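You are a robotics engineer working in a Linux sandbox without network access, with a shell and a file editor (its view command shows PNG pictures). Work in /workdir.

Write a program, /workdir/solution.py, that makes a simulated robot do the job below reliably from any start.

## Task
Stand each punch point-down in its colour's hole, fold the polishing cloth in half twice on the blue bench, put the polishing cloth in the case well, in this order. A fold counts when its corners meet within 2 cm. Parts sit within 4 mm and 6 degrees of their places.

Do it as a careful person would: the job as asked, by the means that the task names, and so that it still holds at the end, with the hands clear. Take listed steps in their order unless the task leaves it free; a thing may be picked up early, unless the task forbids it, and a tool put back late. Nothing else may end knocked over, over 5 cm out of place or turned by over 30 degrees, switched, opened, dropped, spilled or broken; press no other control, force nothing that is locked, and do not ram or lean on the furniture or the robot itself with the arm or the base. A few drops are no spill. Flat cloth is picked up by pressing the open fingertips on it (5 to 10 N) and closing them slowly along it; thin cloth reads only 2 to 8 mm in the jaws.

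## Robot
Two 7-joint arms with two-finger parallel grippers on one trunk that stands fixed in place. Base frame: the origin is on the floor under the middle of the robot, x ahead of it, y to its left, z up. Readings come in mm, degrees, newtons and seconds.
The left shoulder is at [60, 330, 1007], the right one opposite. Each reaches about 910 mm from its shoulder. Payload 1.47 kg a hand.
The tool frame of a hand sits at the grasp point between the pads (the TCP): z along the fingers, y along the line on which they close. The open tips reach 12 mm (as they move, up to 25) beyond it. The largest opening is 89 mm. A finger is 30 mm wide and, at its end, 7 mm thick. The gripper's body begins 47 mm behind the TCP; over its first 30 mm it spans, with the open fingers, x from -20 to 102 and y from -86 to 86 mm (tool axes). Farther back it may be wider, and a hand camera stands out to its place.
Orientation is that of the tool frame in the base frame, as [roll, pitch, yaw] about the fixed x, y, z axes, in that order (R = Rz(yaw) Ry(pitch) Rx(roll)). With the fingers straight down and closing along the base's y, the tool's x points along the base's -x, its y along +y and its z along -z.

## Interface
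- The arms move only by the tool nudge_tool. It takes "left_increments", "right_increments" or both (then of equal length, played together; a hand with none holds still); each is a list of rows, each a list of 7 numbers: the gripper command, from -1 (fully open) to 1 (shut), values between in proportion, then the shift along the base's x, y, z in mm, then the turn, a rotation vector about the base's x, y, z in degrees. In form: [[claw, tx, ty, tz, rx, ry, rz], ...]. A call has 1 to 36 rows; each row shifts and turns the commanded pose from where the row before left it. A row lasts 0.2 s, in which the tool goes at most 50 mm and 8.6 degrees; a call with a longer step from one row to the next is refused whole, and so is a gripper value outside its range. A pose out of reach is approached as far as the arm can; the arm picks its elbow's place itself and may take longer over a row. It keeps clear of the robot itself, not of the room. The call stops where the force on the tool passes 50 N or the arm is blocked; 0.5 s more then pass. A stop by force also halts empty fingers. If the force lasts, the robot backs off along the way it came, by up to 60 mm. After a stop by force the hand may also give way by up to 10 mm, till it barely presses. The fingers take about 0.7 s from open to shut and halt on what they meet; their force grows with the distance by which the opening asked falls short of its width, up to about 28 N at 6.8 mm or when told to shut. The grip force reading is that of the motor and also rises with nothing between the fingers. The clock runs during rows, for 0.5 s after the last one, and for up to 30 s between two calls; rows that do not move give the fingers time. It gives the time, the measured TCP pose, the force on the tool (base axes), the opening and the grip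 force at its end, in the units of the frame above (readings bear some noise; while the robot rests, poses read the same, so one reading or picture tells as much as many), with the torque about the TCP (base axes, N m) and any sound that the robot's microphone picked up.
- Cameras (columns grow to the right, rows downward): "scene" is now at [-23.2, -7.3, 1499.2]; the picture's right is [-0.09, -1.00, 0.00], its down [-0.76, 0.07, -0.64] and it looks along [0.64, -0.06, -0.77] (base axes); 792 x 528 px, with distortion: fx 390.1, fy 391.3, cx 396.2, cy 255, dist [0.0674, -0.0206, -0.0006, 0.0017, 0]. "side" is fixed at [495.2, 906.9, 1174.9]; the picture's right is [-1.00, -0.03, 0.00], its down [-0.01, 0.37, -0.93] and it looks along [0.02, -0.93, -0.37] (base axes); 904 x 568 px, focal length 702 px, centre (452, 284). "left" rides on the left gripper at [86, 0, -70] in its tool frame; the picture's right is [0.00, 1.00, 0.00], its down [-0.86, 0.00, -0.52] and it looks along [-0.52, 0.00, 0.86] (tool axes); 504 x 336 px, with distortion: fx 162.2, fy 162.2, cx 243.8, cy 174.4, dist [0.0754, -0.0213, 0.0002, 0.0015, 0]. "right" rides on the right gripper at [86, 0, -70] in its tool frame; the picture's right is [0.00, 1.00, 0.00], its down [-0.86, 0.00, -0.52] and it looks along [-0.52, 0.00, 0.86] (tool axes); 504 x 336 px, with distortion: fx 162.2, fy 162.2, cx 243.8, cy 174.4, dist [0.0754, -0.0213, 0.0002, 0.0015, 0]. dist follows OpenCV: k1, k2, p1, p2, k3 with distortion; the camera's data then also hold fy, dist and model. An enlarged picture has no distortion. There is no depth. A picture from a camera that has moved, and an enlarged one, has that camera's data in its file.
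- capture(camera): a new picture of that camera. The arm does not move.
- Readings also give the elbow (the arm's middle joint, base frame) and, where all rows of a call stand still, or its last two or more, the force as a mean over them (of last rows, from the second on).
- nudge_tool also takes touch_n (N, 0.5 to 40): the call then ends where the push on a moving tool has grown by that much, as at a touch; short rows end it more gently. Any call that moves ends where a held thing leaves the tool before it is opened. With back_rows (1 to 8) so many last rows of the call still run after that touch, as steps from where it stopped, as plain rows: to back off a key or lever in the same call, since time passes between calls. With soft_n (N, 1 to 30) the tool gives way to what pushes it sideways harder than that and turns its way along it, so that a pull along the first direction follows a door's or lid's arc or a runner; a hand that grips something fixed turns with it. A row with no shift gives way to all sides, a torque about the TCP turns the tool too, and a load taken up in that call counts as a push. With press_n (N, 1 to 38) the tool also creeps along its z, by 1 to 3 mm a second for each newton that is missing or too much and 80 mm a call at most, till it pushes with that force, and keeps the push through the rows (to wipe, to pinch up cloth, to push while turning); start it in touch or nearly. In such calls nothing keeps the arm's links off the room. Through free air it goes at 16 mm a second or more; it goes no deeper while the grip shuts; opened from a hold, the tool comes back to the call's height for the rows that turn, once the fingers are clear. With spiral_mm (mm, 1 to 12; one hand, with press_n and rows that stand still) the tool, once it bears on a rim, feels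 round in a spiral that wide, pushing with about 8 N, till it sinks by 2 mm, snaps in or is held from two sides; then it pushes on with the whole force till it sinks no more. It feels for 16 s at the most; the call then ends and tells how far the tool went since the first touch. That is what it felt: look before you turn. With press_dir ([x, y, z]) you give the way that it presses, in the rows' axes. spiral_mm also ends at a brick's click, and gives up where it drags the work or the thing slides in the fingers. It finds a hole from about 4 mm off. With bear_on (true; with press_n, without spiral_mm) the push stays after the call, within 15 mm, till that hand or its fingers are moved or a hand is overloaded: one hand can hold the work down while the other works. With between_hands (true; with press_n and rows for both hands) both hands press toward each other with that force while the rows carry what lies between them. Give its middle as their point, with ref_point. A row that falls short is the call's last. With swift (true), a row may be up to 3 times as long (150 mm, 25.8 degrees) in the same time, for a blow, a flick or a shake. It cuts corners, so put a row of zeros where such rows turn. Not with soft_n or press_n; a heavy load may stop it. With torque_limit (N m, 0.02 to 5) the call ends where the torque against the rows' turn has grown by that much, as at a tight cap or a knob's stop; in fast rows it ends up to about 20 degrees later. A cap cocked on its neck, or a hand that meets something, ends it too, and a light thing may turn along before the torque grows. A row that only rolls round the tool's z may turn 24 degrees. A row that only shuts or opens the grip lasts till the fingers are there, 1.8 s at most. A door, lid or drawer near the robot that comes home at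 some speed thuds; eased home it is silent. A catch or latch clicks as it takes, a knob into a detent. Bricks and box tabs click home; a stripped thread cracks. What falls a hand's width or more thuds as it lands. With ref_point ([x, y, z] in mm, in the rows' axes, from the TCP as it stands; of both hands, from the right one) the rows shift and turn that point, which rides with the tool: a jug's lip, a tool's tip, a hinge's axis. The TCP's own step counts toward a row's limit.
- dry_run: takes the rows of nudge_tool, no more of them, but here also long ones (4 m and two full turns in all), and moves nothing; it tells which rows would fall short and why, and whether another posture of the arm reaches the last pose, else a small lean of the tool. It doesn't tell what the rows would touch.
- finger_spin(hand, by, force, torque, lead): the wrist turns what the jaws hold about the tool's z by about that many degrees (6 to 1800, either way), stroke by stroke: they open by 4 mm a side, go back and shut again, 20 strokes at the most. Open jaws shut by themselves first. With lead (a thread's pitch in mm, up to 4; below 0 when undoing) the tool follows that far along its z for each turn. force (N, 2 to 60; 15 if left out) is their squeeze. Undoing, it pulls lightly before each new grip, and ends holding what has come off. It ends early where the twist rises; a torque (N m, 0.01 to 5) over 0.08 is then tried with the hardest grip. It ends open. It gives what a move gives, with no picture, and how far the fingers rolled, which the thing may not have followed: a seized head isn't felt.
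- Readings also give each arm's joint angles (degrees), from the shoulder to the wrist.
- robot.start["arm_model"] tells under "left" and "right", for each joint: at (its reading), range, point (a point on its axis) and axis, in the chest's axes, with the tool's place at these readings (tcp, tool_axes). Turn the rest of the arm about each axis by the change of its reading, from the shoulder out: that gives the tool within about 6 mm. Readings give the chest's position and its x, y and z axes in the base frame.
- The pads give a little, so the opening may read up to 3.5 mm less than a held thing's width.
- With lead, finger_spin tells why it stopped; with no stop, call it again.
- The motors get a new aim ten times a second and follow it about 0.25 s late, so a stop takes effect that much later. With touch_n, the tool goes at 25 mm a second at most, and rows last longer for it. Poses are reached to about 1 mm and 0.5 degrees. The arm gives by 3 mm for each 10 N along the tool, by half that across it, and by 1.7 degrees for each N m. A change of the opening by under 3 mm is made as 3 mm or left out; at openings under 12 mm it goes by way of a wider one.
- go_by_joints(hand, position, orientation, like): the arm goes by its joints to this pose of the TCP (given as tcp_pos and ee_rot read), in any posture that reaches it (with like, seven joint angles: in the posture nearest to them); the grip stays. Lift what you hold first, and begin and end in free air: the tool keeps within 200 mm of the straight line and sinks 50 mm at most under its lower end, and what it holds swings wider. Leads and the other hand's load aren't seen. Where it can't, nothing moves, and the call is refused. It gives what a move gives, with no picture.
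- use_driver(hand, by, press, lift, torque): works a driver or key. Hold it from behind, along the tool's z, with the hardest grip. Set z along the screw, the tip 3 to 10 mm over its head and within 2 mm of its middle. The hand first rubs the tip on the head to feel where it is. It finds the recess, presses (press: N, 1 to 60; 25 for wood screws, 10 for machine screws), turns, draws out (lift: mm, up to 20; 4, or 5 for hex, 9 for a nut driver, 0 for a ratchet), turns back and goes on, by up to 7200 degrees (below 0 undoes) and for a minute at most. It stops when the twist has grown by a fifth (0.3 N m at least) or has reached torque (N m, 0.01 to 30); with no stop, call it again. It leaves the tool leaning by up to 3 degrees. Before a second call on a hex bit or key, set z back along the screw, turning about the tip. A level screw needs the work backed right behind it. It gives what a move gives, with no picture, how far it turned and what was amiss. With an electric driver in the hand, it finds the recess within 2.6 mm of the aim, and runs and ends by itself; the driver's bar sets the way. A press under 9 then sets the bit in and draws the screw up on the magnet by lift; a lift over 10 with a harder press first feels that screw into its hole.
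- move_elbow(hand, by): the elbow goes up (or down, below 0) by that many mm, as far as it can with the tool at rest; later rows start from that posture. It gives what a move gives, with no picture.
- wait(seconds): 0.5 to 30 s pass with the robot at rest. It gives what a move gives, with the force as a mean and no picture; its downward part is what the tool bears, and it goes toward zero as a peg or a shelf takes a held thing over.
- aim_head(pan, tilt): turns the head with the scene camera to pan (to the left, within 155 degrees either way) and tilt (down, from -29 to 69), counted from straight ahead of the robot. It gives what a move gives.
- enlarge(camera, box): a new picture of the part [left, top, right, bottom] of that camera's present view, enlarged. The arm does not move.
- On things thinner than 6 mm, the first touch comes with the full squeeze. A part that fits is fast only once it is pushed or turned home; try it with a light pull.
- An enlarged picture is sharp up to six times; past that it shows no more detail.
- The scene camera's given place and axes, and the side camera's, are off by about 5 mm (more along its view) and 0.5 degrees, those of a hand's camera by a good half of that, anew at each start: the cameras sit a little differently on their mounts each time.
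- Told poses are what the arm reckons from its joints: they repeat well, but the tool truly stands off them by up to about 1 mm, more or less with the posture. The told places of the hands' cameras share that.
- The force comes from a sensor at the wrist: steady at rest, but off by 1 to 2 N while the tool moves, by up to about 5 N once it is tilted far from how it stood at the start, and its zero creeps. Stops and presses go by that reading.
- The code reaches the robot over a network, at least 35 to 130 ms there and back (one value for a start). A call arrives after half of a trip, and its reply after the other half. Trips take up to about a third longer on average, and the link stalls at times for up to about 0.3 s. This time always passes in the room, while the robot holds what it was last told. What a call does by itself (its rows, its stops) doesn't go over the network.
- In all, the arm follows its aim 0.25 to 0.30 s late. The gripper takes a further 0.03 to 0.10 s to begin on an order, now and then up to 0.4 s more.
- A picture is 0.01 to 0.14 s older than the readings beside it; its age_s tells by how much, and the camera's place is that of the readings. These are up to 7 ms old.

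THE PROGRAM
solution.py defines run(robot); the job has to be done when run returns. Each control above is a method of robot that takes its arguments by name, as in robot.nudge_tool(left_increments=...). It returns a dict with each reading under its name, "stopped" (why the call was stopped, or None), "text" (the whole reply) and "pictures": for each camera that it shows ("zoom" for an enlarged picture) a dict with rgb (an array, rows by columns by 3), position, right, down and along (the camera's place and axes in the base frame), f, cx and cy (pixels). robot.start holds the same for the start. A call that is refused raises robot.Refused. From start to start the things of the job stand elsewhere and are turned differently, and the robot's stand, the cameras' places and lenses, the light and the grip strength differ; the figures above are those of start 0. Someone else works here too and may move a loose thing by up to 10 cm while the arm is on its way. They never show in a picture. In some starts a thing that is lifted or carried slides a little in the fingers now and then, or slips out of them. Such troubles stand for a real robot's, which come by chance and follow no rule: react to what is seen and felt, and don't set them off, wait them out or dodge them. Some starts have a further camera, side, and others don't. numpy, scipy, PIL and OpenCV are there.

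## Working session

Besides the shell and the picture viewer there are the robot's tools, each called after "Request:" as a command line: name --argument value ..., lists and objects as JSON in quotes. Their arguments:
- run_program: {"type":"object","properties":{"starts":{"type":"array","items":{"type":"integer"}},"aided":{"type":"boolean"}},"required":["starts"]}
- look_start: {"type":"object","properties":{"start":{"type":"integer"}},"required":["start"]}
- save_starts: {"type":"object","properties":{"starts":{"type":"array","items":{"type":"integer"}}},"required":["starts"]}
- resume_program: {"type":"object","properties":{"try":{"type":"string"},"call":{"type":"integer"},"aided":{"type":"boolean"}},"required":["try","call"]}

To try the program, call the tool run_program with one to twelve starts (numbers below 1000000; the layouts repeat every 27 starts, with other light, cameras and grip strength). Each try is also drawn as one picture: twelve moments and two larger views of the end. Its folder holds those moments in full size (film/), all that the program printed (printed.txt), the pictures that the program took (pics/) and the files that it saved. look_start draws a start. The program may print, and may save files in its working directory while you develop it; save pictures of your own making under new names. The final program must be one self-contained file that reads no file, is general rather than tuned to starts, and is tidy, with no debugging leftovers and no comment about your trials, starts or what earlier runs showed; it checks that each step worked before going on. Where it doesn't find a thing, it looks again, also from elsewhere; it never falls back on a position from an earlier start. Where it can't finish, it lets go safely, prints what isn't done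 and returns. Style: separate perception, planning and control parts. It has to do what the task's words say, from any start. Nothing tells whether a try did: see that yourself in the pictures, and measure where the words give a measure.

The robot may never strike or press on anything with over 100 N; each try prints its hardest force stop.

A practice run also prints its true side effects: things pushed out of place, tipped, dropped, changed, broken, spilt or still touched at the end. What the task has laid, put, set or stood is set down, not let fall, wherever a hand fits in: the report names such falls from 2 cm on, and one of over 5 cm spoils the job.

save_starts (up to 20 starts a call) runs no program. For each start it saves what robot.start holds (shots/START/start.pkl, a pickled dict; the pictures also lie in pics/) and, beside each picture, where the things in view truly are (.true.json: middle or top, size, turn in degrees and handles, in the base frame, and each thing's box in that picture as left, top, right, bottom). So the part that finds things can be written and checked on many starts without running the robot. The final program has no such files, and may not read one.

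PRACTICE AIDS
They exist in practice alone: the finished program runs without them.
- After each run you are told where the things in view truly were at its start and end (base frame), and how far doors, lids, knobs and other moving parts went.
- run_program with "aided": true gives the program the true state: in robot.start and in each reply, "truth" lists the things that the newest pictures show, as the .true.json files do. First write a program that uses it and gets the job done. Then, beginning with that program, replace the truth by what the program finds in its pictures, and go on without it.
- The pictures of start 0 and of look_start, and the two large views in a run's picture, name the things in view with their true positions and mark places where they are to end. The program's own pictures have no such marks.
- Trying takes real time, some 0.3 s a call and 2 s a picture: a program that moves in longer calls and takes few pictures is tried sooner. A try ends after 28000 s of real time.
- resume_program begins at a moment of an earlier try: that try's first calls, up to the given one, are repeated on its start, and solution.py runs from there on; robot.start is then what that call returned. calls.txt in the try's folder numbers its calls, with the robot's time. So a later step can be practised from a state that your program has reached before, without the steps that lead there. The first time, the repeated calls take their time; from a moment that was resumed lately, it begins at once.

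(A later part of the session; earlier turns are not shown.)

View /workdir/v/a.png

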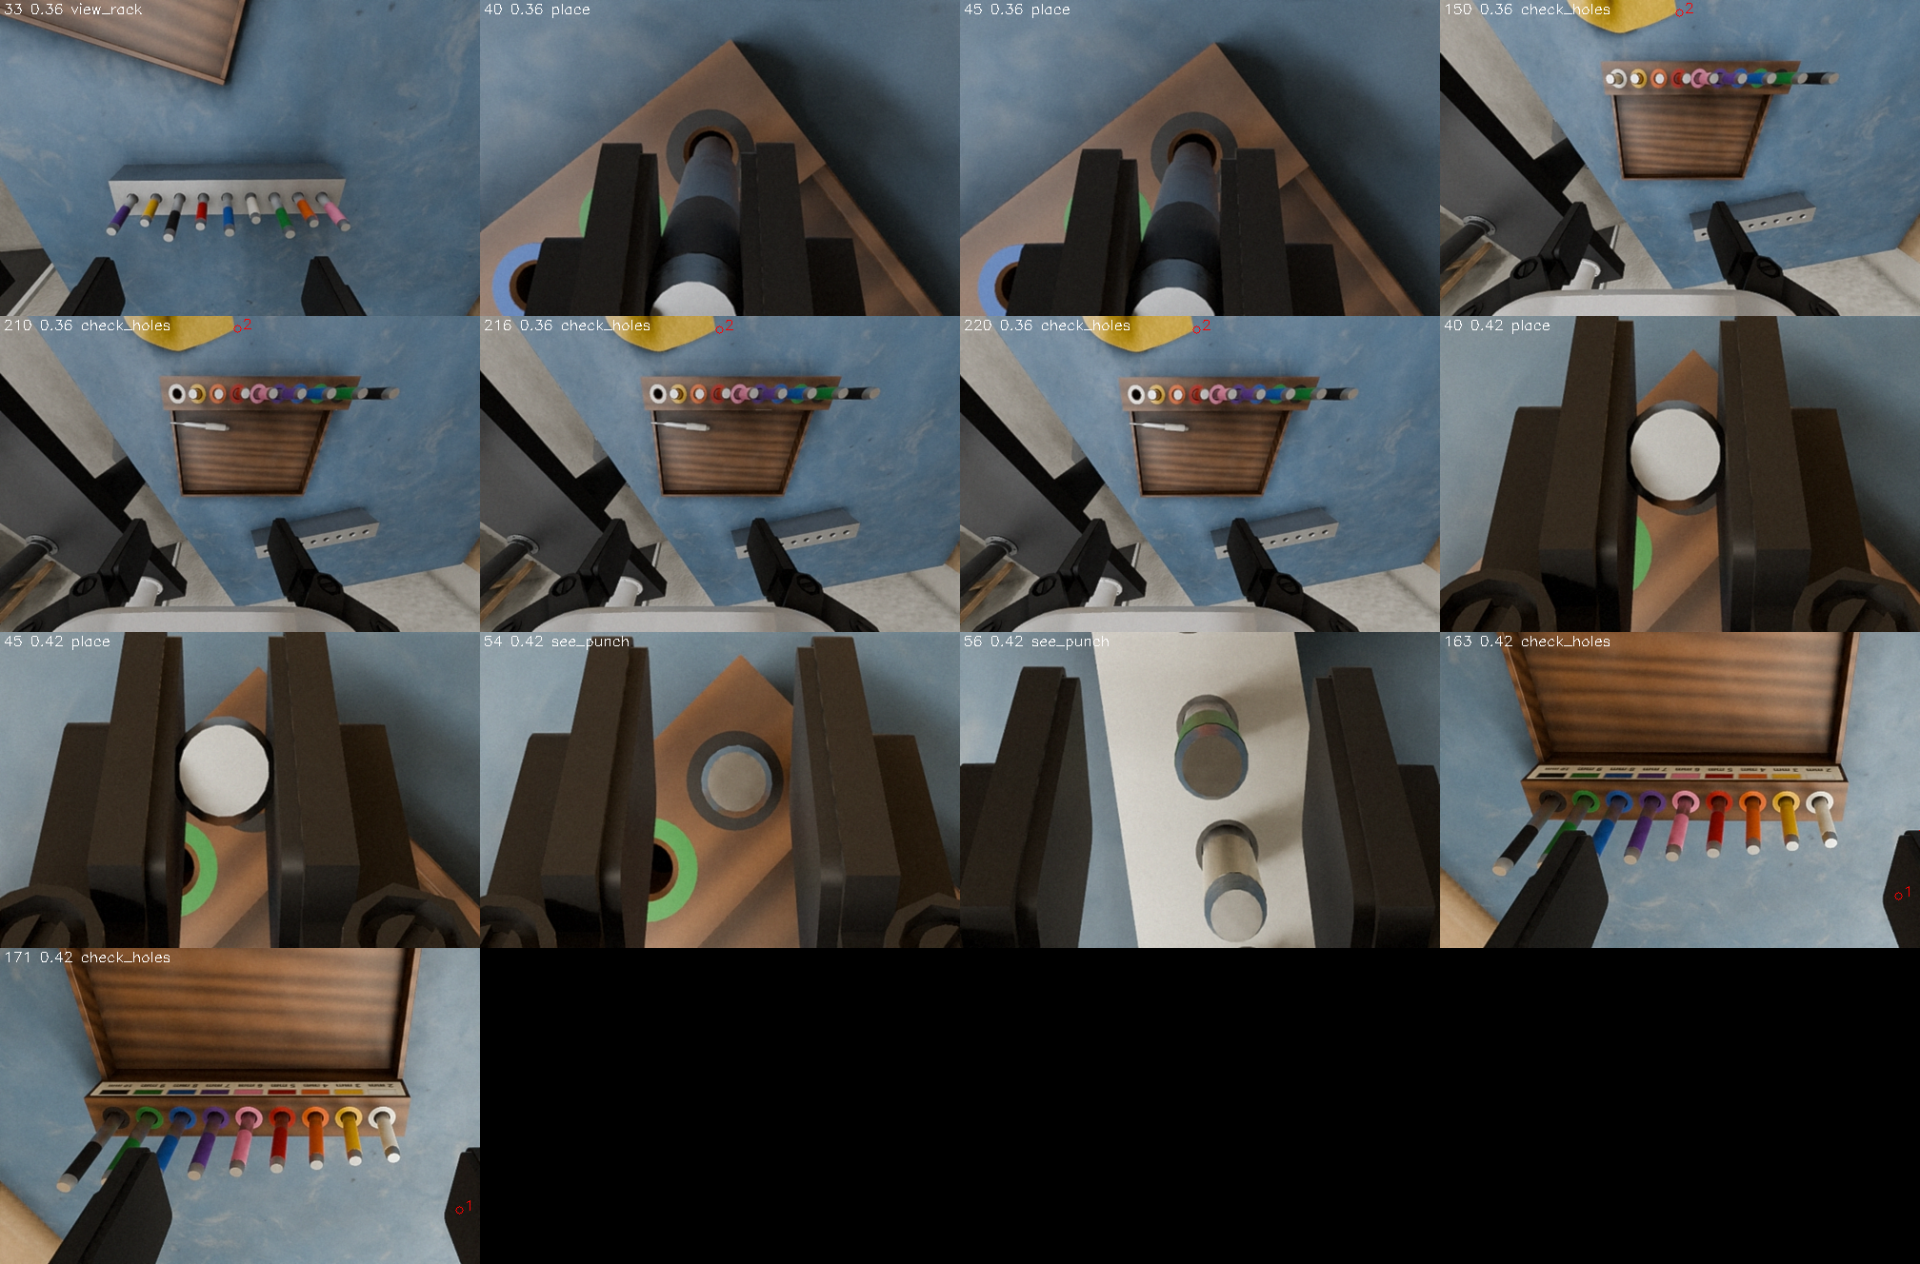

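```bash
cd /workdir; ls; wc -l src/*.py; cat build.sh; cat src/25_case_seen.py
```

```text
__pycache__
build.sh
dev
pics
runs
shots
solution.py
src
src_027
src_030
src_031
src_053
src_056
src_060
start0
v
   174 src/10_geometry.py
   119 src/20_camera.py
   221 src/25_case_seen.py
    84 src/27_fallen_seen.py
   132 src/30_cloth_seen.py
    67 src/50_plan_reach.py
    72 src/52_plan_punch.py
   107 src/53_plan_rescue.py
   220 src/54_plan_cloth.py
   143 src/60_rig.py
   199 src/62_bench.py
   123 src/68_rescue.py
   177 src/70_punches.py
   113 src/72_handling.py
   180 src/74_cloth.py
    23 src/90_run.py
  2154 total
#!/bin/bash
cd /workdir
if [ $# = 0 ]; then cat src/*.py > solution.py; else (cat src/*.py | sed 's/^def run(robot):/def real_run(robot):/'; cat dev/head.py; for f in "$@"; do cat dev/$f.py; done) > solution.py; fi
python -m pyflakes solution.py 2>/dev/null; python -m py_compile solution.py


def unlike_bench(rgb):
    """0 on the blue bench, rising to 1 on grey and on warm colours."""
    r, _, b = np.moveaxis(cv2.GaussianBlur(rgb, (0, 0), 0.8), -1, 0)
    blueness = (b - r) / (b + r + 30)
    typical = np.percentile(blueness[b > 0], 80) if (b > 0).any() else 0
    return np.where(b > 0, np.clip((typical - blueness) / 0.18, 0, 1), 1).astype(np.float32)


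RING_RGB = {"white": (200, 192, 186), "yellow": (205, 162, 85), "orange": (208, 112, 55), "red": (175, 55, 38),
            "pink": (200, 140, 152), "purple": (100, 70, 132), "blue": (50, 95, 158), "green": (62, 128, 62),
            "black": (50, 45, 42)}
SLEEVE_RGB = {"white": (160, 155, 147), "yellow": (130, 92, 5), "orange": (168, 68, 3), "red": (110, 8, 4),
              "pink": (172, 102, 124), "purple": (46, 28, 68), "blue": (6, 55, 108), "green": (11, 87, 34),
              "black": (15, 14, 14)}
WOOD_RGB = (112, 74, 50)


def tint(rgb):
    """A colour as a point that shade and glare move little: its hue, and a share of its brightness."""
    hue, saturation, value = cv2.cvtColor(np.float32([[rgb]]) + 4, cv2.COLOR_RGB2HSV)[0, 0]
    return np.r_[1.5 * unit(hue) * np.clip((saturation - 0.15) / 0.35, 0, 1), 0.4 * np.log(value)]


def ring_mismatch(picture, colour, xy):
    """How unlike that colour's ring the picture is round a hole at xy."""
    seen = picture.sample(circle(xy, np.mean(Case.RING), HOLE_TOP, 24)[None])
    return length(tint(np.median(seen[0], 0)) - tint(RING_RGB[colour]))


def shows_ring(picture, colour, xy):
    """Whether the ring at xy is more like that colour's than like any other."""
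    return colour == min(COLOURS, key=lambda other: ring_mismatch(picture, other, xy))


def case_pattern(cell):
    grid = pattern_grid(Case.HALF_LENGTH, Case.BAR_HALF_WIDTH - 2, cell / 3)
    pattern = np.full(grid.shape[:2] + (3,), WOOD_RGB, np.float32)
    for colour in COLOURS:
        radius = np.linalg.norm(grid - Case([0, 0], 0).hole(colour), axis=-1)
        pattern[radius < Case.RING[1]] = RING_RGB[colour]
        pattern[radius < Case.RING[0]] = (25, 15, 10)
    return cv2.resize(pattern, None, fx=1 / 3, fy=1 / 3, interpolation=cv2.INTER_AREA)


def rim_edges(xy, radii):
    """Points on circles round a hole, with the short normals across which to compare."""
    outward = circle([0, 0], 1, 0, 40)
    points = [at_height(xy, HOLE_TOP) + radius * outward for radius in radii]
    return np.concatenate(points), 0.7 * np.concatenate([outward] * len(radii))


def fit_edges(picture, points, normals, middle, angle, reach):
    """(strength, middle, angle) that lay the edges of a thing, given in its own frame, on those in the picture."""
    def placed(middle, angle):
        R = turn("z", angle)
        return points @ R.T + at_height(middle, 0), normals @ R.T

    guesses = [(*snap(picture, *(a[::3] for a in placed(middle, angle + off)), reach), angle + off)
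               for off in np.arange(-2, 2.1, 0.5)]
    _, shift, angle = max(guesses, key=lambda guess: guess[0])
    start = np.array([*(middle + shift), 2 * angle])
    fit = optimize.minimize(lambda p: -edge_strength(picture, *(a[None] for a in placed(p[:2], p[2] / 2)))[0],
                            start, method="Nelder-Mead", options=dict(
                                initial_simplex=start + np.vstack([np.zeros(3), 0.5 * np.eye(3)]), xatol=0.05))
    return -fit.fun, fit.x[:2], fit.x[2] / 2


def row_edges(radii):
    """The rims of a row of nine holes, in the row's own frame."""
    rims = [rim_edges([k * PITCH, 0], radii) for k in range(-4, 5)]
    return [np.concatenate(part) for part in zip(*rims)]


def is_wood(rgb):
    r, g, b = np.moveaxis(rgb, -1, 0)
    return (r > 1.22 * b + 2) & (r > 1.14 * g) & (b > 0.42 * g)


def spot_case(picture, around, half):
    """The case, roughly, from afar: a wooden oblong with the rings along one of its sides."""
    view = TopView(picture, around, half + 170, WELL_RIM, cell=5.0)
    size = np.array([Case.HALF_LENGTH, (Case.BAR_HALF_WIDTH - Case.WELL_FRONT) / 2])
    pattern = oblong_pattern(size, 35, view.cell)
    wood = is_wood(cv2.blur(view.rgb, (2, 2))).astype(np.float32)
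    fit, centre, angle = best_match(view, wood, pattern, np.arange(0, 180, 3), cv2.TM_CCOEFF)
    if fit < 0.4 * pattern.size * pattern.var():
        return None
    sides = [Case(centre + (size[1] - Case.BAR_HALF_WIDTH) * unit(own + 90), own) for own in (angle, angle + 180)]
    return max((match_rings(picture, side, 30, 6) for side in sides), key=lambda match: match[0])[1]


def match_rings(picture, guess, reach, swing):
    """(likeness, case) for the row of rings, within that reach and angle of the guess."""
    view = TopView(picture, guess.middle, Case.HALF_LENGTH + reach, HOLE_TOP, cell=3.0)
    likeness, *place = best_match(view, view.rgb, case_pattern(view.cell), guess.angle + np.arange(-swing, swing + 1, 2),
                                  within=reach)
    return likeness, Case(*place)


def find_case(picture, guess, reach):
    """The case, exactly, from a close look at its rings; None unless it lies near the guess.
    The rings' edges place the row, and their colours tell which hole is which."""
    rough = match_rings(picture, guess, reach, 2 * int(reach / 8))[1]
    strength, middle, angle = fit_edges(picture, *row_edges(Case.RING), rough.middle, rough.angle, 6.0)
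    case = min((Case(middle + k * PITCH * unit(angle), angle) for k in range(-2, 3)),
               key=lambda case: sum(ring_mismatch(picture, colour, case.hole(colour)) for colour in COLOURS))
    margins = case.place(pattern_grid(140, 17, 17)[:, ::2])
    wood = is_wood(picture.sample(at_height(margins, HOLE_TOP))).mean()
    return case if strength > 0.45 and wood > 0.5 else None


def ring_contrast(picture, colour, places):
    """0 to 1 for each place: how plainly the wood gives way to that colour at both edges of a ring round it."""
    own = np.sqrt(np.add(RING_RGB[colour], 12.0)) - np.sqrt(np.add(WOOD_RGB, 12.0))

    def shade(radius):
        seen = picture.sample(at_height(places, HOLE_TOP)[:, None] + circle([0, 0], radius, 0, 40))
        return np.sqrt(seen + 12) @ own / (own @ own)

    steps = [shade(radius + side) - shade(radius - side) for radius, side in zip(Case.RING, (0.8, -0.8))]
    return np.clip(2 * np.array(steps), 0, 1).mean((0, 2))


def find_hole(picture, colour, near, reach):
    """The middle of that colour's ring, if it lies within reach of `near`."""
    places = near + pattern_grid(reach, reach, 0.5).reshape(-1, 2)
    contrast = ring_contrast(picture, colour, places)
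    rough = places[np.argmax(contrast)]
    return rough + snap(picture, *rim_edges(rough, Case.RING), 0)[1] if contrast.max() > 0.5 else None


def mount_error(sightings):
    """How a hand's camera sits off its told place, from pictures of the rings taken in different poses.
    `sightings` pairs each picture with the case as found in it."""
    rings = [(picture, colour, at_height(xy, HOLE_TOP)) for picture, case in sightings for colour in COLOURS
             if (xy := find_hole(picture, colour, case.hole(colour), 2.0)) is not None]

    def misfit(p):
        true = Case(p[6:8], p[8])
        off = [picture.meet(seen, picture.shifted(p[:6]))[:2] - true.hole(colour) for picture, colour, seen in rings]
        return np.r_[np.ravel(off) / 0.8, p[:3] / 2.0, p[3:6] / 0.3]

    last = sightings[-1][1]
    fit = optimize.least_squares(misfit, [*np.zeros(6), *last.middle, last.angle], loss="soft_l1")
    return fit.x[:6], Case(fit.x[6:8], fit.x[8])


Rack = namedtuple("Rack", "middle angle punches")
RACK_HALF = np.array([150.0, 25.0])
RACK_HOLE_RADIUS = 7.8


def locate_rack(picture, around, half):
    """(middle, angle) of the rack: the one long, narrow thing on the bench."""
    view = TopView(picture, around, half + 170, HOLE_TOP, 4.0)
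    solid = cv2.morphologyEx(unlike_bench(view.rgb), cv2.MORPH_CLOSE, np.ones((5, 5)))
    narrow = cv2.morphologyEx(solid, cv2.MORPH_TOPHAT, cv2.getStructuringElement(cv2.MORPH_ELLIPSE, (29, 29)))
    narrow[np.linalg.norm(view.xy - around, axis=-1) > half + 150] = 0
    fit, middle, angle = best_match(view, narrow, oblong_pattern(RACK_HALF, 16, view.cell), np.arange(-90, 90, 3), cv2.TM_CCOEFF)
    if fit < 0.3 * 300 * 50 / view.cell ** 2 / 2:
        return None
    view = TopView(picture, middle, 200, HOLE_TOP, 1.0)
    return best_match(view, unlike_bench(view.rgb), oblong_pattern(RACK_HALF, 16, view.cell),
                      angle + np.arange(-6, 6.1, 0.5), cv2.TM_CCOEFF)[1:]


def sleeve_mismatch(picture, colour, xy):
    """How unlike that colour's sleeve the picture is where the sleeve of a punch standing at xy would be."""
    heights = head_height(colour) - np.linspace(SLEEVE[0] + 6, SLEEVE[1] - 4, 12)
    toward = PUNCH_RADIUS * unit(bearing(picture.position[:2] - xy) + np.array([-25, 0, 25])).T
    seen = picture.sample(at_height(np.tile(xy + toward[:, None], (1, 12, 1)), heights))
    return length(tint(np.median(seen.reshape(-1, 3), 0)) - tint(SLEEVE_RGB[colour]))


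def punches_in_holes(picture, colours, holes):
    """{colour: name} for those of the punches that stand in one of the holes, given as {name: xy}."""
    def doubt(colour, xy):
        strength, shift = snap(picture, *punch_edges(picture, colour, xy), 3.0)
        return sleeve_mismatch(picture, colour, xy + shift) + 2 * (1 - strength)

    doubts = np.array([[doubt(colour, xy) for xy in holes.values()] for colour in colours]).reshape(len(colours), len(holes))
    pairs = zip(*optimize.linear_sum_assignment(np.minimum(doubts, 1.4)))
    return {colours[i]: list(holes)[k] for i, k in pairs if doubts[i, k] < 1.4}


def find_rack(picture, around, half, colours):
    """The rack, with the places of those punches among `colours` that stand in it."""
    located = locate_rack(picture, around, half)
    if located is None:
        return None
    strength, middle, angle = fit_edges(picture, *row_edges([RACK_HOLE_RADIUS]), *located, 13.0)
    holes = dict(enumerate(row_holes(middle, angle)))
    punches = {colour: holes[k] for colour, k in punches_in_holes(picture, colours, holes).items()}
    return Rack(middle, angle, punches) if strength > 0.3 else None


def punch_edges(picture, colour, xy):
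    """The edges that the camera sees on a standing punch: its sides, its head and the sleeve's ends."""
    top, facing = head_height(colour), bearing(picture.position[:2] - xy)
    points, normals = [], []
    for side in (-1, 1):
        outward = np.r_[unit(facing + side * 86), 0]
        for drop in np.linspace(2, SLEEVE[1], 24):
            points.append(at_height(xy, top - drop) + (PUNCH_RADIUS + 0.1) * outward)
            normals.append(0.5 * outward)
    for outward in circle([0, 0], 1, 0, 32):
        points.append(at_height(xy, top) + HEAD_RADIUS * outward)
        normals.append(0.5 * outward)
    for drop, angle in product(SLEEVE, np.linspace(-65, 65, 12)):
        outward = np.r_[unit(facing + angle), 0]
        points.append(at_height(xy, top - drop) + PUNCH_RADIUS * outward)
        normals.append(0.5 * outward)
    return np.array(points), np.array(normals)


def find_punch(picture, colour, near, reach):
    """Where that colour's punch stands upright and fully down, if within reach of `near`."""
    strength, shift = snap(picture, *punch_edges(picture, colour, near), reach)
    return near + shift if strength > 0.5 and sleeve_mismatch(picture, colour, near + shift) < 1.6 else None
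```

```bash
cd /workdir; cat src/62_bench.py src/70_punches.py
```

```text
PARK = {LEFT: Pose(np.array([330.0, 560.0, 1100.0]), pointing_down(20)),
        RIGHT: Pose(np.array([330.0, -560.0, 1100.0]), pointing_down(-20))}
WORK_AREA = np.array([620.0, -120.0])


class Bench:
    """What is known about the things on the bench, and the looks that keep it up to date."""

    def __init__(self, rig):
        self.rig = rig
        self.case = None
        self.rack = None
        self.placed = []        # the punches that stand in their holes
        self.strays = {}        # those that have dropped into a wrong hole, and where
        self.edge = None
        self.cloth = None

    def travel(self, hand, goal, opening=None):
        """Up to the travel height, across, and down to the goal; tells whether the hand got there."""
        rig = self.rig
        for attempt in range(3):
            if attempt == 2:
                rig.go(hand, aloft(hand, rig.pose(hand), 50))
                rig.rest(hand, aloft(hand, goal, 50))
            low = [pose for pose in (rig.pose(hand), goal) if tip_of(pose)[2] < TRAVEL_HEIGHT - 1]
            stopped = rig.go(hand, *[aloft(hand, pose) for pose in low], goal, opening=opening)
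            if rig.arrived(hand, goal) or (stopped and "force" in stopped):
                break
            note("travel short", hand, rig.pose(hand).p - goal.p, [l for l in rig.state["text"].split("\n") if "reach" in l] if not stopped else stopped[:70])
        return rig.arrived(hand, goal)

    def park(self, hand):
        rig = self.rig
        if not rig.arrived(hand, PARK[hand]):
            rig.go(hand, aloft(hand, rig.pose(hand), 130 if rig.holds_punch(hand) else 60))
            rig.rest(hand, PARK[hand])

    def give_way(self, hand):
        """Takes the other hand out of this one's way."""
        self.park(LEFT if hand == RIGHT else RIGHT)

    def standing(self):
        return {**self.rack.punches, **self.strays, **{colour: self.case.hole(colour) for colour in self.placed}}

    def look_from_above(self, hand, xy, radius, height=450.0, aside=(0, 0), yaw=None, opening=OPEN):
        """A picture of the bench round xy, from a camera that stands over it or that far aside."""
        yaw = azimuth(hand, xy) if yaw is None else yaw
        target = at_height(np.asarray(xy)[:2] + aside - 0.26 * height * unit(yaw), BENCH_Z)
        self.travel(hand, viewpoint(hand, target, height, yaw, 15), opening)
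        return self.rig.look(hand, circle(xy, radius, BENCH_Z))

    def overviews(self, hand):
        """Wide pictures of the bench from one place after another."""
        self.park(hand)
        yield self.rig.capture("scene")
        side = 1 if hand == LEFT else -1
        for y in (150, 400, -50):
            target = np.array([620, side * y, BENCH_Z])
            self.travel(hand, viewpoint(hand, target, 450, azimuth(hand, target), 30))
            yield self.rig.capture(hand)

    def search(self, hand, find, confirm, what):
        """Looks for a thing from afar until a close look confirms the place."""
        for picture in self.overviews(hand):
            guess = find(picture)
            found = None if guess is None else confirm(guess)
            if found is not None:
                return found
        raise Failed(f"the {what} is nowhere to be seen")

    def view_rings(self, hand, swivel, pitch):
        """(picture, case) from a close look at the rings, or None."""
        case = self.case
        self.travel(hand, viewpoint(hand, at_height(case.middle, HOLE_TOP), 270,
                                    azimuth(hand, case.middle) + swivel, pitch))
        picture = self.rig.look(hand, np.concatenate([circle(case.hole(COLOURS[end]), 30, HOLE_TOP) for end in (0, -1)]))
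        found = find_case(picture, case, 40)
        return None if found is None else (picture, found)

    def look_into(self, hand, case):
        """A picture from over the well, whence neither the bar nor the punches hide anything."""
        return self.look_from_above(hand, case.place([0, -94]), 240, 400, -50 * case.axes[1], opening=None)

    def view_case(self, hand, guess):
        """The case, if it lies near the guess."""
        for _ in range(2):
            picture = self.look_into(hand, guess)
            spotted = spot_case(picture, guess.well, 130)
            if spotted is None or length(spotted.middle - guess.middle) < 40:
                break
            guess = spotted
        return spotted and find_case(picture, spotted, 12)

    def locate_case(self, hand):
        seen = self.case and self.view_case(hand, self.case)
        self.case = seen or self.search(hand, lambda picture: spot_case(picture, WORK_AREA, 380),
                                        lambda guess: self.view_case(hand, guess), "case")
        note("case", self.case.middle, self.case.angle)

    def calibrate(self, hand):
        """Measures how the hand's camera sits on its mount, from three looks at the rings."""
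        for _ in range(3):
            sightings = [self.view_rings(hand, swivel, pitch) for swivel, pitch in ((-80, 0), (0, 30), (80, 0))]
            if all(sightings) and np.ptp([case.middle for _, case in sightings], axis=0).max() < 15:
                error, self.case = mount_error(sightings)
                self.rig.mount_error[hand] += error
                note("mount", hand, error)
                return
            self.locate_case(hand)

    def survey(self):
        """Finds the case and the bench's edge, and calibrates both hands' cameras."""
        for hand in (LEFT, RIGHT):
            self.give_way(hand)
            self.locate_case(hand)
            self.calibrate(hand)
            if hand == LEFT:
                self.locate_edge()

    def view_rack(self, middle, angle, margin=30.0):
        """The rack and its punches from a close look at its side, or None."""
        wanted = [colour for colour in COLOURS if colour not in self.placed]
        target = at_height(middle, HOLE_TOP + 35)
        self.travel(RIGHT, viewpoint(RIGHT, target, 290, nearest(angle, azimuth(RIGHT, middle), 180) + 90, 0),
                    opening=OPEN)
        return find_rack(self.rig.look(RIGHT, circle(middle, 140 + margin, target[2])), middle, margin + 20, wanted)

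    def locate_rack(self):
        seen = self.rack and self.view_rack(self.rack.middle, self.rack.angle, margin=110)
        self.rack = seen or self.search(RIGHT, lambda picture: locate_rack(picture, WORK_AREA - [0, 100], 330),
                                        lambda guess: self.view_rack(*guess, margin=50), "rack")
        note("rack", self.rack.middle, self.rack.angle, len(self.rack.punches))

    def view_well(self, hand):
        """The outline of the cloth in or on the case, or None."""
        self.give_way(hand)
        self.locate_case(hand)
        return find_cloth_in_case(self.look_into(hand, self.case), self.case)

    def check_holes(self, colours):
        """Finds out, from one side of the row and then the other, in which holes these punches stand."""
        self.locate_case(RIGHT)
        target, found = at_height(self.case.middle, HOLE_TOP + 35), {}
        for across in (90, -90):
            along = nearest(self.case.angle, azimuth(RIGHT, target), 180)
            self.travel(RIGHT, viewpoint(RIGHT, target, 290, along + across, 0), opening=OPEN)
            picture = self.rig.look(RIGHT, circle(target, 170, target[2]))
            taken = {*found.values(), *(set(self.placed) - set(colours))}
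            found.update(punches_in_holes(picture, [colour for colour in colours if colour not in found],
                                          {hole: self.case.hole(hole) for hole in COLOURS if hole not in taken}))
            if len(found) == len(colours):
                break
        self.placed = [colour for colour in COLOURS
                       if found.get(colour) == colour or colour in self.placed and colour not in colours]
        self.strays = {colour: self.case.hole(hole) for colour, hole in found.items() if hole != colour}
        note("holes", len(self.placed), self.strays)

    def locate_fallen(self, colour, near):
        """Looks for a fallen punch near a place, and then ever farther off."""
        grid = pattern_grid(130, 650, 260).reshape(-1, 2) + [[(self.edge + 900) / 2, 0]]
        places = [np.asarray(near)[:2]] + sorted((xy + [dx, 0] for xy in grid for dx in (-130, 130)),
                                                 key=lambda xy: length(xy - near[:2]))
        for place in places:
            hand = RIGHT if place[1] < 150 else LEFT
            self.give_way(hand)
            for fit in spot_fallen(self.look_from_above(hand, place, 240, 420), colour, place, 300, self.edge):
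                middle = fit[:2] + 30 * unit(fit[3])
                punch = find_fallen([self.look_from_above(hand, middle, 100, 320, aside * unit(fit[3] + 60))
                                     for aside in (0, 85, -85)], colour, fit)
                if punch is not None:
                    return punch
        raise Failed(f"the {colour} punch has fallen and is nowhere to be seen")

    def locate_edge(self):
        y = self.case.left_end + 300
        guess = find_bench_edge(self.rig.capture("scene"), [350, y - 300], 220)
        for x in ([] if guess is None else [guess + 20]) + [300, 450]:
            self.edge = find_bench_edge(self.look_from_above(LEFT, [x + 60, y], 170, yaw=0), [x, y], 100)
            if self.edge is not None:
                return
        raise Failed("the bench's edge is nowhere to be seen")

    def view_cloth(self, around, radius=250.0):
        """The cloth's outline from above, or None; looks again if it lies off the middle of the picture."""
        for _ in range(3):
            cloth = find_cloth(self.look_from_above(LEFT, around, radius, yaw=0), around, radius + 60, self.case)
            if cloth is None or np.abs(cloth.points - around).max() < radius - 5:
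                break
            around, radius = cloth.centre, 250.0
        return cloth

    def locate_cloth(self, around=None, radius=250.0):
        seen = None if around is None else self.view_cloth(np.asarray(around, float), radius)
        self.cloth = seen or self.search(LEFT, lambda picture: find_cloth(picture, [620, 300], 560, self.case),
                                         lambda guess: self.view_cloth(guess.centre), "cloth")
        note("cloth", self.cloth.centre)
        return self.cloth


class PunchJob:
    """Moves the punches from the rack into their holes, longest first, with the right hand."""

    APPROACH_OPENING = 30.0
    MOST_TRIES = 12

    def __init__(self, rig, bench):
        self.rig, self.bench = rig, bench
        self.tries = dict.fromkeys(COLOURS, 0)

    def do(self):
        """Goes on until every punch has been seen in its hole, or has been given up."""
        bench = self.bench
        bench.locate_rack()
        while (colour := self.next_colour()) is not None:
            self.tries[colour] += 1
            try:
                if self.transfer(colour):
                    bench.placed.append(colour)
                else:
                    self.recover(colour)
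            except Failed as trouble:
                print("Trouble:", trouble)
                self.tries[colour] = self.MOST_TRIES
                self.let_go()
            if self.next_colour() is None:
                bench.check_holes(COLOURS)

    def next_colour(self):
        """Punches in wrong holes come first, those whose own holes are free foremost; then the longest."""
        bench = self.bench
        waiting = [colour for colour in COLOURS if colour not in bench.placed and self.tries[colour] < self.MOST_TRIES]
        return max(waiting, default=None, key=lambda colour: (
            all(length(xy - bench.case.hole(colour)) > 10 for xy in bench.strays.values()),
            colour in bench.strays, PUNCH_LENGTH[colour]))

    def recover(self, colour):
        """After a mishap, sees to it that the punch stands in some hole, and that its place is known."""
        rig, bench = self.rig, self.bench
        self.let_go()
        near = tip_of(rig.pose(RIGHT))
        bench.locate_rack()
        if colour not in bench.rack.punches:
            bench.check_holes([colour])
            if colour not in bench.standing():
                Rescue(rig, bench).do(colour, near)
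                bench.park(LEFT)
                bench.park(RIGHT)
                bench.locate_rack()

    def let_go(self):
        """Lowers a punch that is still in a hand onto the well's floor, where it cannot roll away."""
        rig = self.rig
        for hand in filter(rig.holds_punch, (LEFT, RIGHT)):
            above = leaning(hand, self.bench.case.well, SWING_HEIGHT - BENCH_Z - 40, rig.pose(hand).R)
            rig.go(hand, rig.raised(hand, above.p[2] - rig.pose(hand).p[2]), above, Pose(above.p - [0, 0, 130], above.R))
            rig.go(hand, rig.raised(hand, -150), touch_n=5)
            rig.jaws([hand], 40)

    def holding(self):
        return self.rig.holds_punch(RIGHT)

    def transfer(self, colour):
        bench = self.bench
        row = Rack(bench.case.middle, bench.case.angle, bench.strays) if colour in bench.strays else bench.rack
        if colour not in row.punches:
            return False
        others = punch_points({other: xy for other, xy in bench.standing().items() if other != colour})
        hold = plan_hold(colour, row, bench.case, others)
        if hold is None:
            raise Failed(f"the {colour} punch or its hole is out of reach")
        note(colour, hold)
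        return self.pick(colour, hold, row.punches[colour], yaw_at_rack(hold, colour, row, others)[1]) and self.place(colour, hold)

    def see_punch(self, colour, xy, reach):
        points = np.r_[circle(xy, 16 + reach, head_height(colour)), circle(xy, 16 + reach, HOLE_TOP)]
        return find_punch(self.rig.look(RIGHT, points), colour, xy, reach)

    def pick(self, colour, hold, near, yaw):
        """Takes the punch that stands near that place, and lifts it clear."""
        rig, top = self.rig, head_height(colour)
        if not self.bench.travel(RIGHT, hold.pose(near, top + hold.depth + 15, yaw), opening=self.APPROACH_OPENING):
            self.bench.park(RIGHT)
            return False
        xy = self.see_punch(colour, near, 7)
        note(" hover", None if xy is None else xy - near)
        if xy is None:
            return False
        grasp, clear = hold.pose(xy, top, yaw), hold.pose(xy, CARRY_HEIGHT + PUNCH_LENGTH[colour], yaw)
        rig.go(RIGHT, hold.pose(xy, top + hold.depth + 5, yaw), grasp, touch_n=8)
        if not rig.arrived(RIGHT, grasp, 3):
            return False
        rig.jaws([RIGHT], 0)
        if self.holding():
            rig.go(RIGHT, clear, step=25)
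        if not rig.arrived(RIGHT, clear, 6):
            if self.holding():
                rig.go(RIGHT, grasp, touch_n=8)
            rig.jaws([RIGHT], FINGER_ROOM)
            return False
        for row in (self.bench.rack.punches, self.bench.strays):
            row.pop(colour, None)
        return self.holding()

    def carry(self, colour, hold, yaw):
        """Takes the punch to above its hole; tells whether the arm got there."""
        rig, bench, case = self.rig, self.bench, self.bench.case
        route = carry_route(hold.axis(rig.pose(RIGHT)), case.hole(colour),
                            [bench.rack[:2], (case.middle, case.angle)], bench.standing().values())
        yaws = [yaw_of(rig.pose(RIGHT).R)] * (len(route) > 2) + [yaw] * len(route)
        way = [hold.pose(xy, CARRY_HEIGHT + PUNCH_LENGTH[colour], y) for xy, y in zip(route, yaws)]
        rig.go(RIGHT, *way, step=35)
        return rig.arrived(RIGHT, way[-1], 5)

    def place(self, colour, hold):
        """Stands the held punch in its hole; tells whether it is then seen there."""
        rig, bench, top, just_located = self.rig, self.bench, head_height(colour), False
        for _ in range(5):
            near = bench.case.hole(colour)
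            yaw = yaw_at_case(hold, colour, bench.case, punch_points(bench.standing()))[1]
            if yaw is None:
                return False
            arrived = self.carry(colour, hold, yaw)
            if not self.holding():
                return False
            if not arrived:
                note("carry short", colour)
                bench.park(RIGHT)
                continue
            picture = rig.look(RIGHT, circle(near, 32, HOLE_TOP))
            hole = find_hole(picture, colour, near, 9)
            note(" over", None if hole is None else hole - near, colour)
            if just_located and hole is None:
                hole = near
            if hole is None or not (just_located or shows_ring(picture, colour, hole)):
                bench.locate_case(RIGHT)
                rig.go(RIGHT, hold.pose(bench.case.hole(colour), SWING_HEIGHT, yaw))
                just_located = True
            elif self.insert(hold, hole, top, yaw):
                rig.jaws([RIGHT], FINGER_ROOM)
                rig.go(RIGHT, hold.pose(hole, top + hold.depth + 25, yaw), step=30)
                bench.case = Case(bench.case.middle + hole - near, bench.case.angle)
                seen = self.see_punch(colour, hole, 5)
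                note(" done", None if seen is None else seen - hole, colour)
                return seen is not None
            else:
                rig.go(RIGHT, hold.pose(hole, CARRY_HEIGHT + PUNCH_LENGTH[colour], yaw), step=25)
        return False

    def insert(self, hold, xy, top, yaw):
        """Lowers the punch by feel until it stands on the floor of the hole."""
        rig = self.rig
        seated = hold.pose(xy, top, yaw)
        rig.go(RIGHT, hold.pose(xy, top + HOLE_TOP - HOLE_FLOOR + 10, yaw))
        free, aim, searched = rig.force(RIGHT), seated.p - [0, 0, 3], False
        for _ in range(5):
            before = rig.pose(RIGHT).p[2]
            rig.go(RIGHT, Pose(aim, seated.R), touch_n=7)
            above, push = rig.pose(RIGHT).p[2] - seated.p[2], rig.force(RIGHT) - free
            note(" insert", round(above, 1), push)
            stuck = before - rig.pose(RIGHT).p[2] < 2
            if not self.holding():
                return False
            if above < 4 or (stuck and above < 22):
                return True
            if stuck and searched:
                return False
            if stuck:
                rig.go(RIGHT, rig.raised(RIGHT, 2))
                rig.jaws([RIGHT], 0, 0, press_n=8, press_dir=DOWN, spiral_mm=4)
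                note(" spiral", rig.pose(RIGHT).p - seated.p)
                aim[:2], searched = rig.pose(RIGHT).p[:2], True
            else:
                aim[:2] += np.clip(0.3 * push[:2], -1.5, 1.5)
        return False
```

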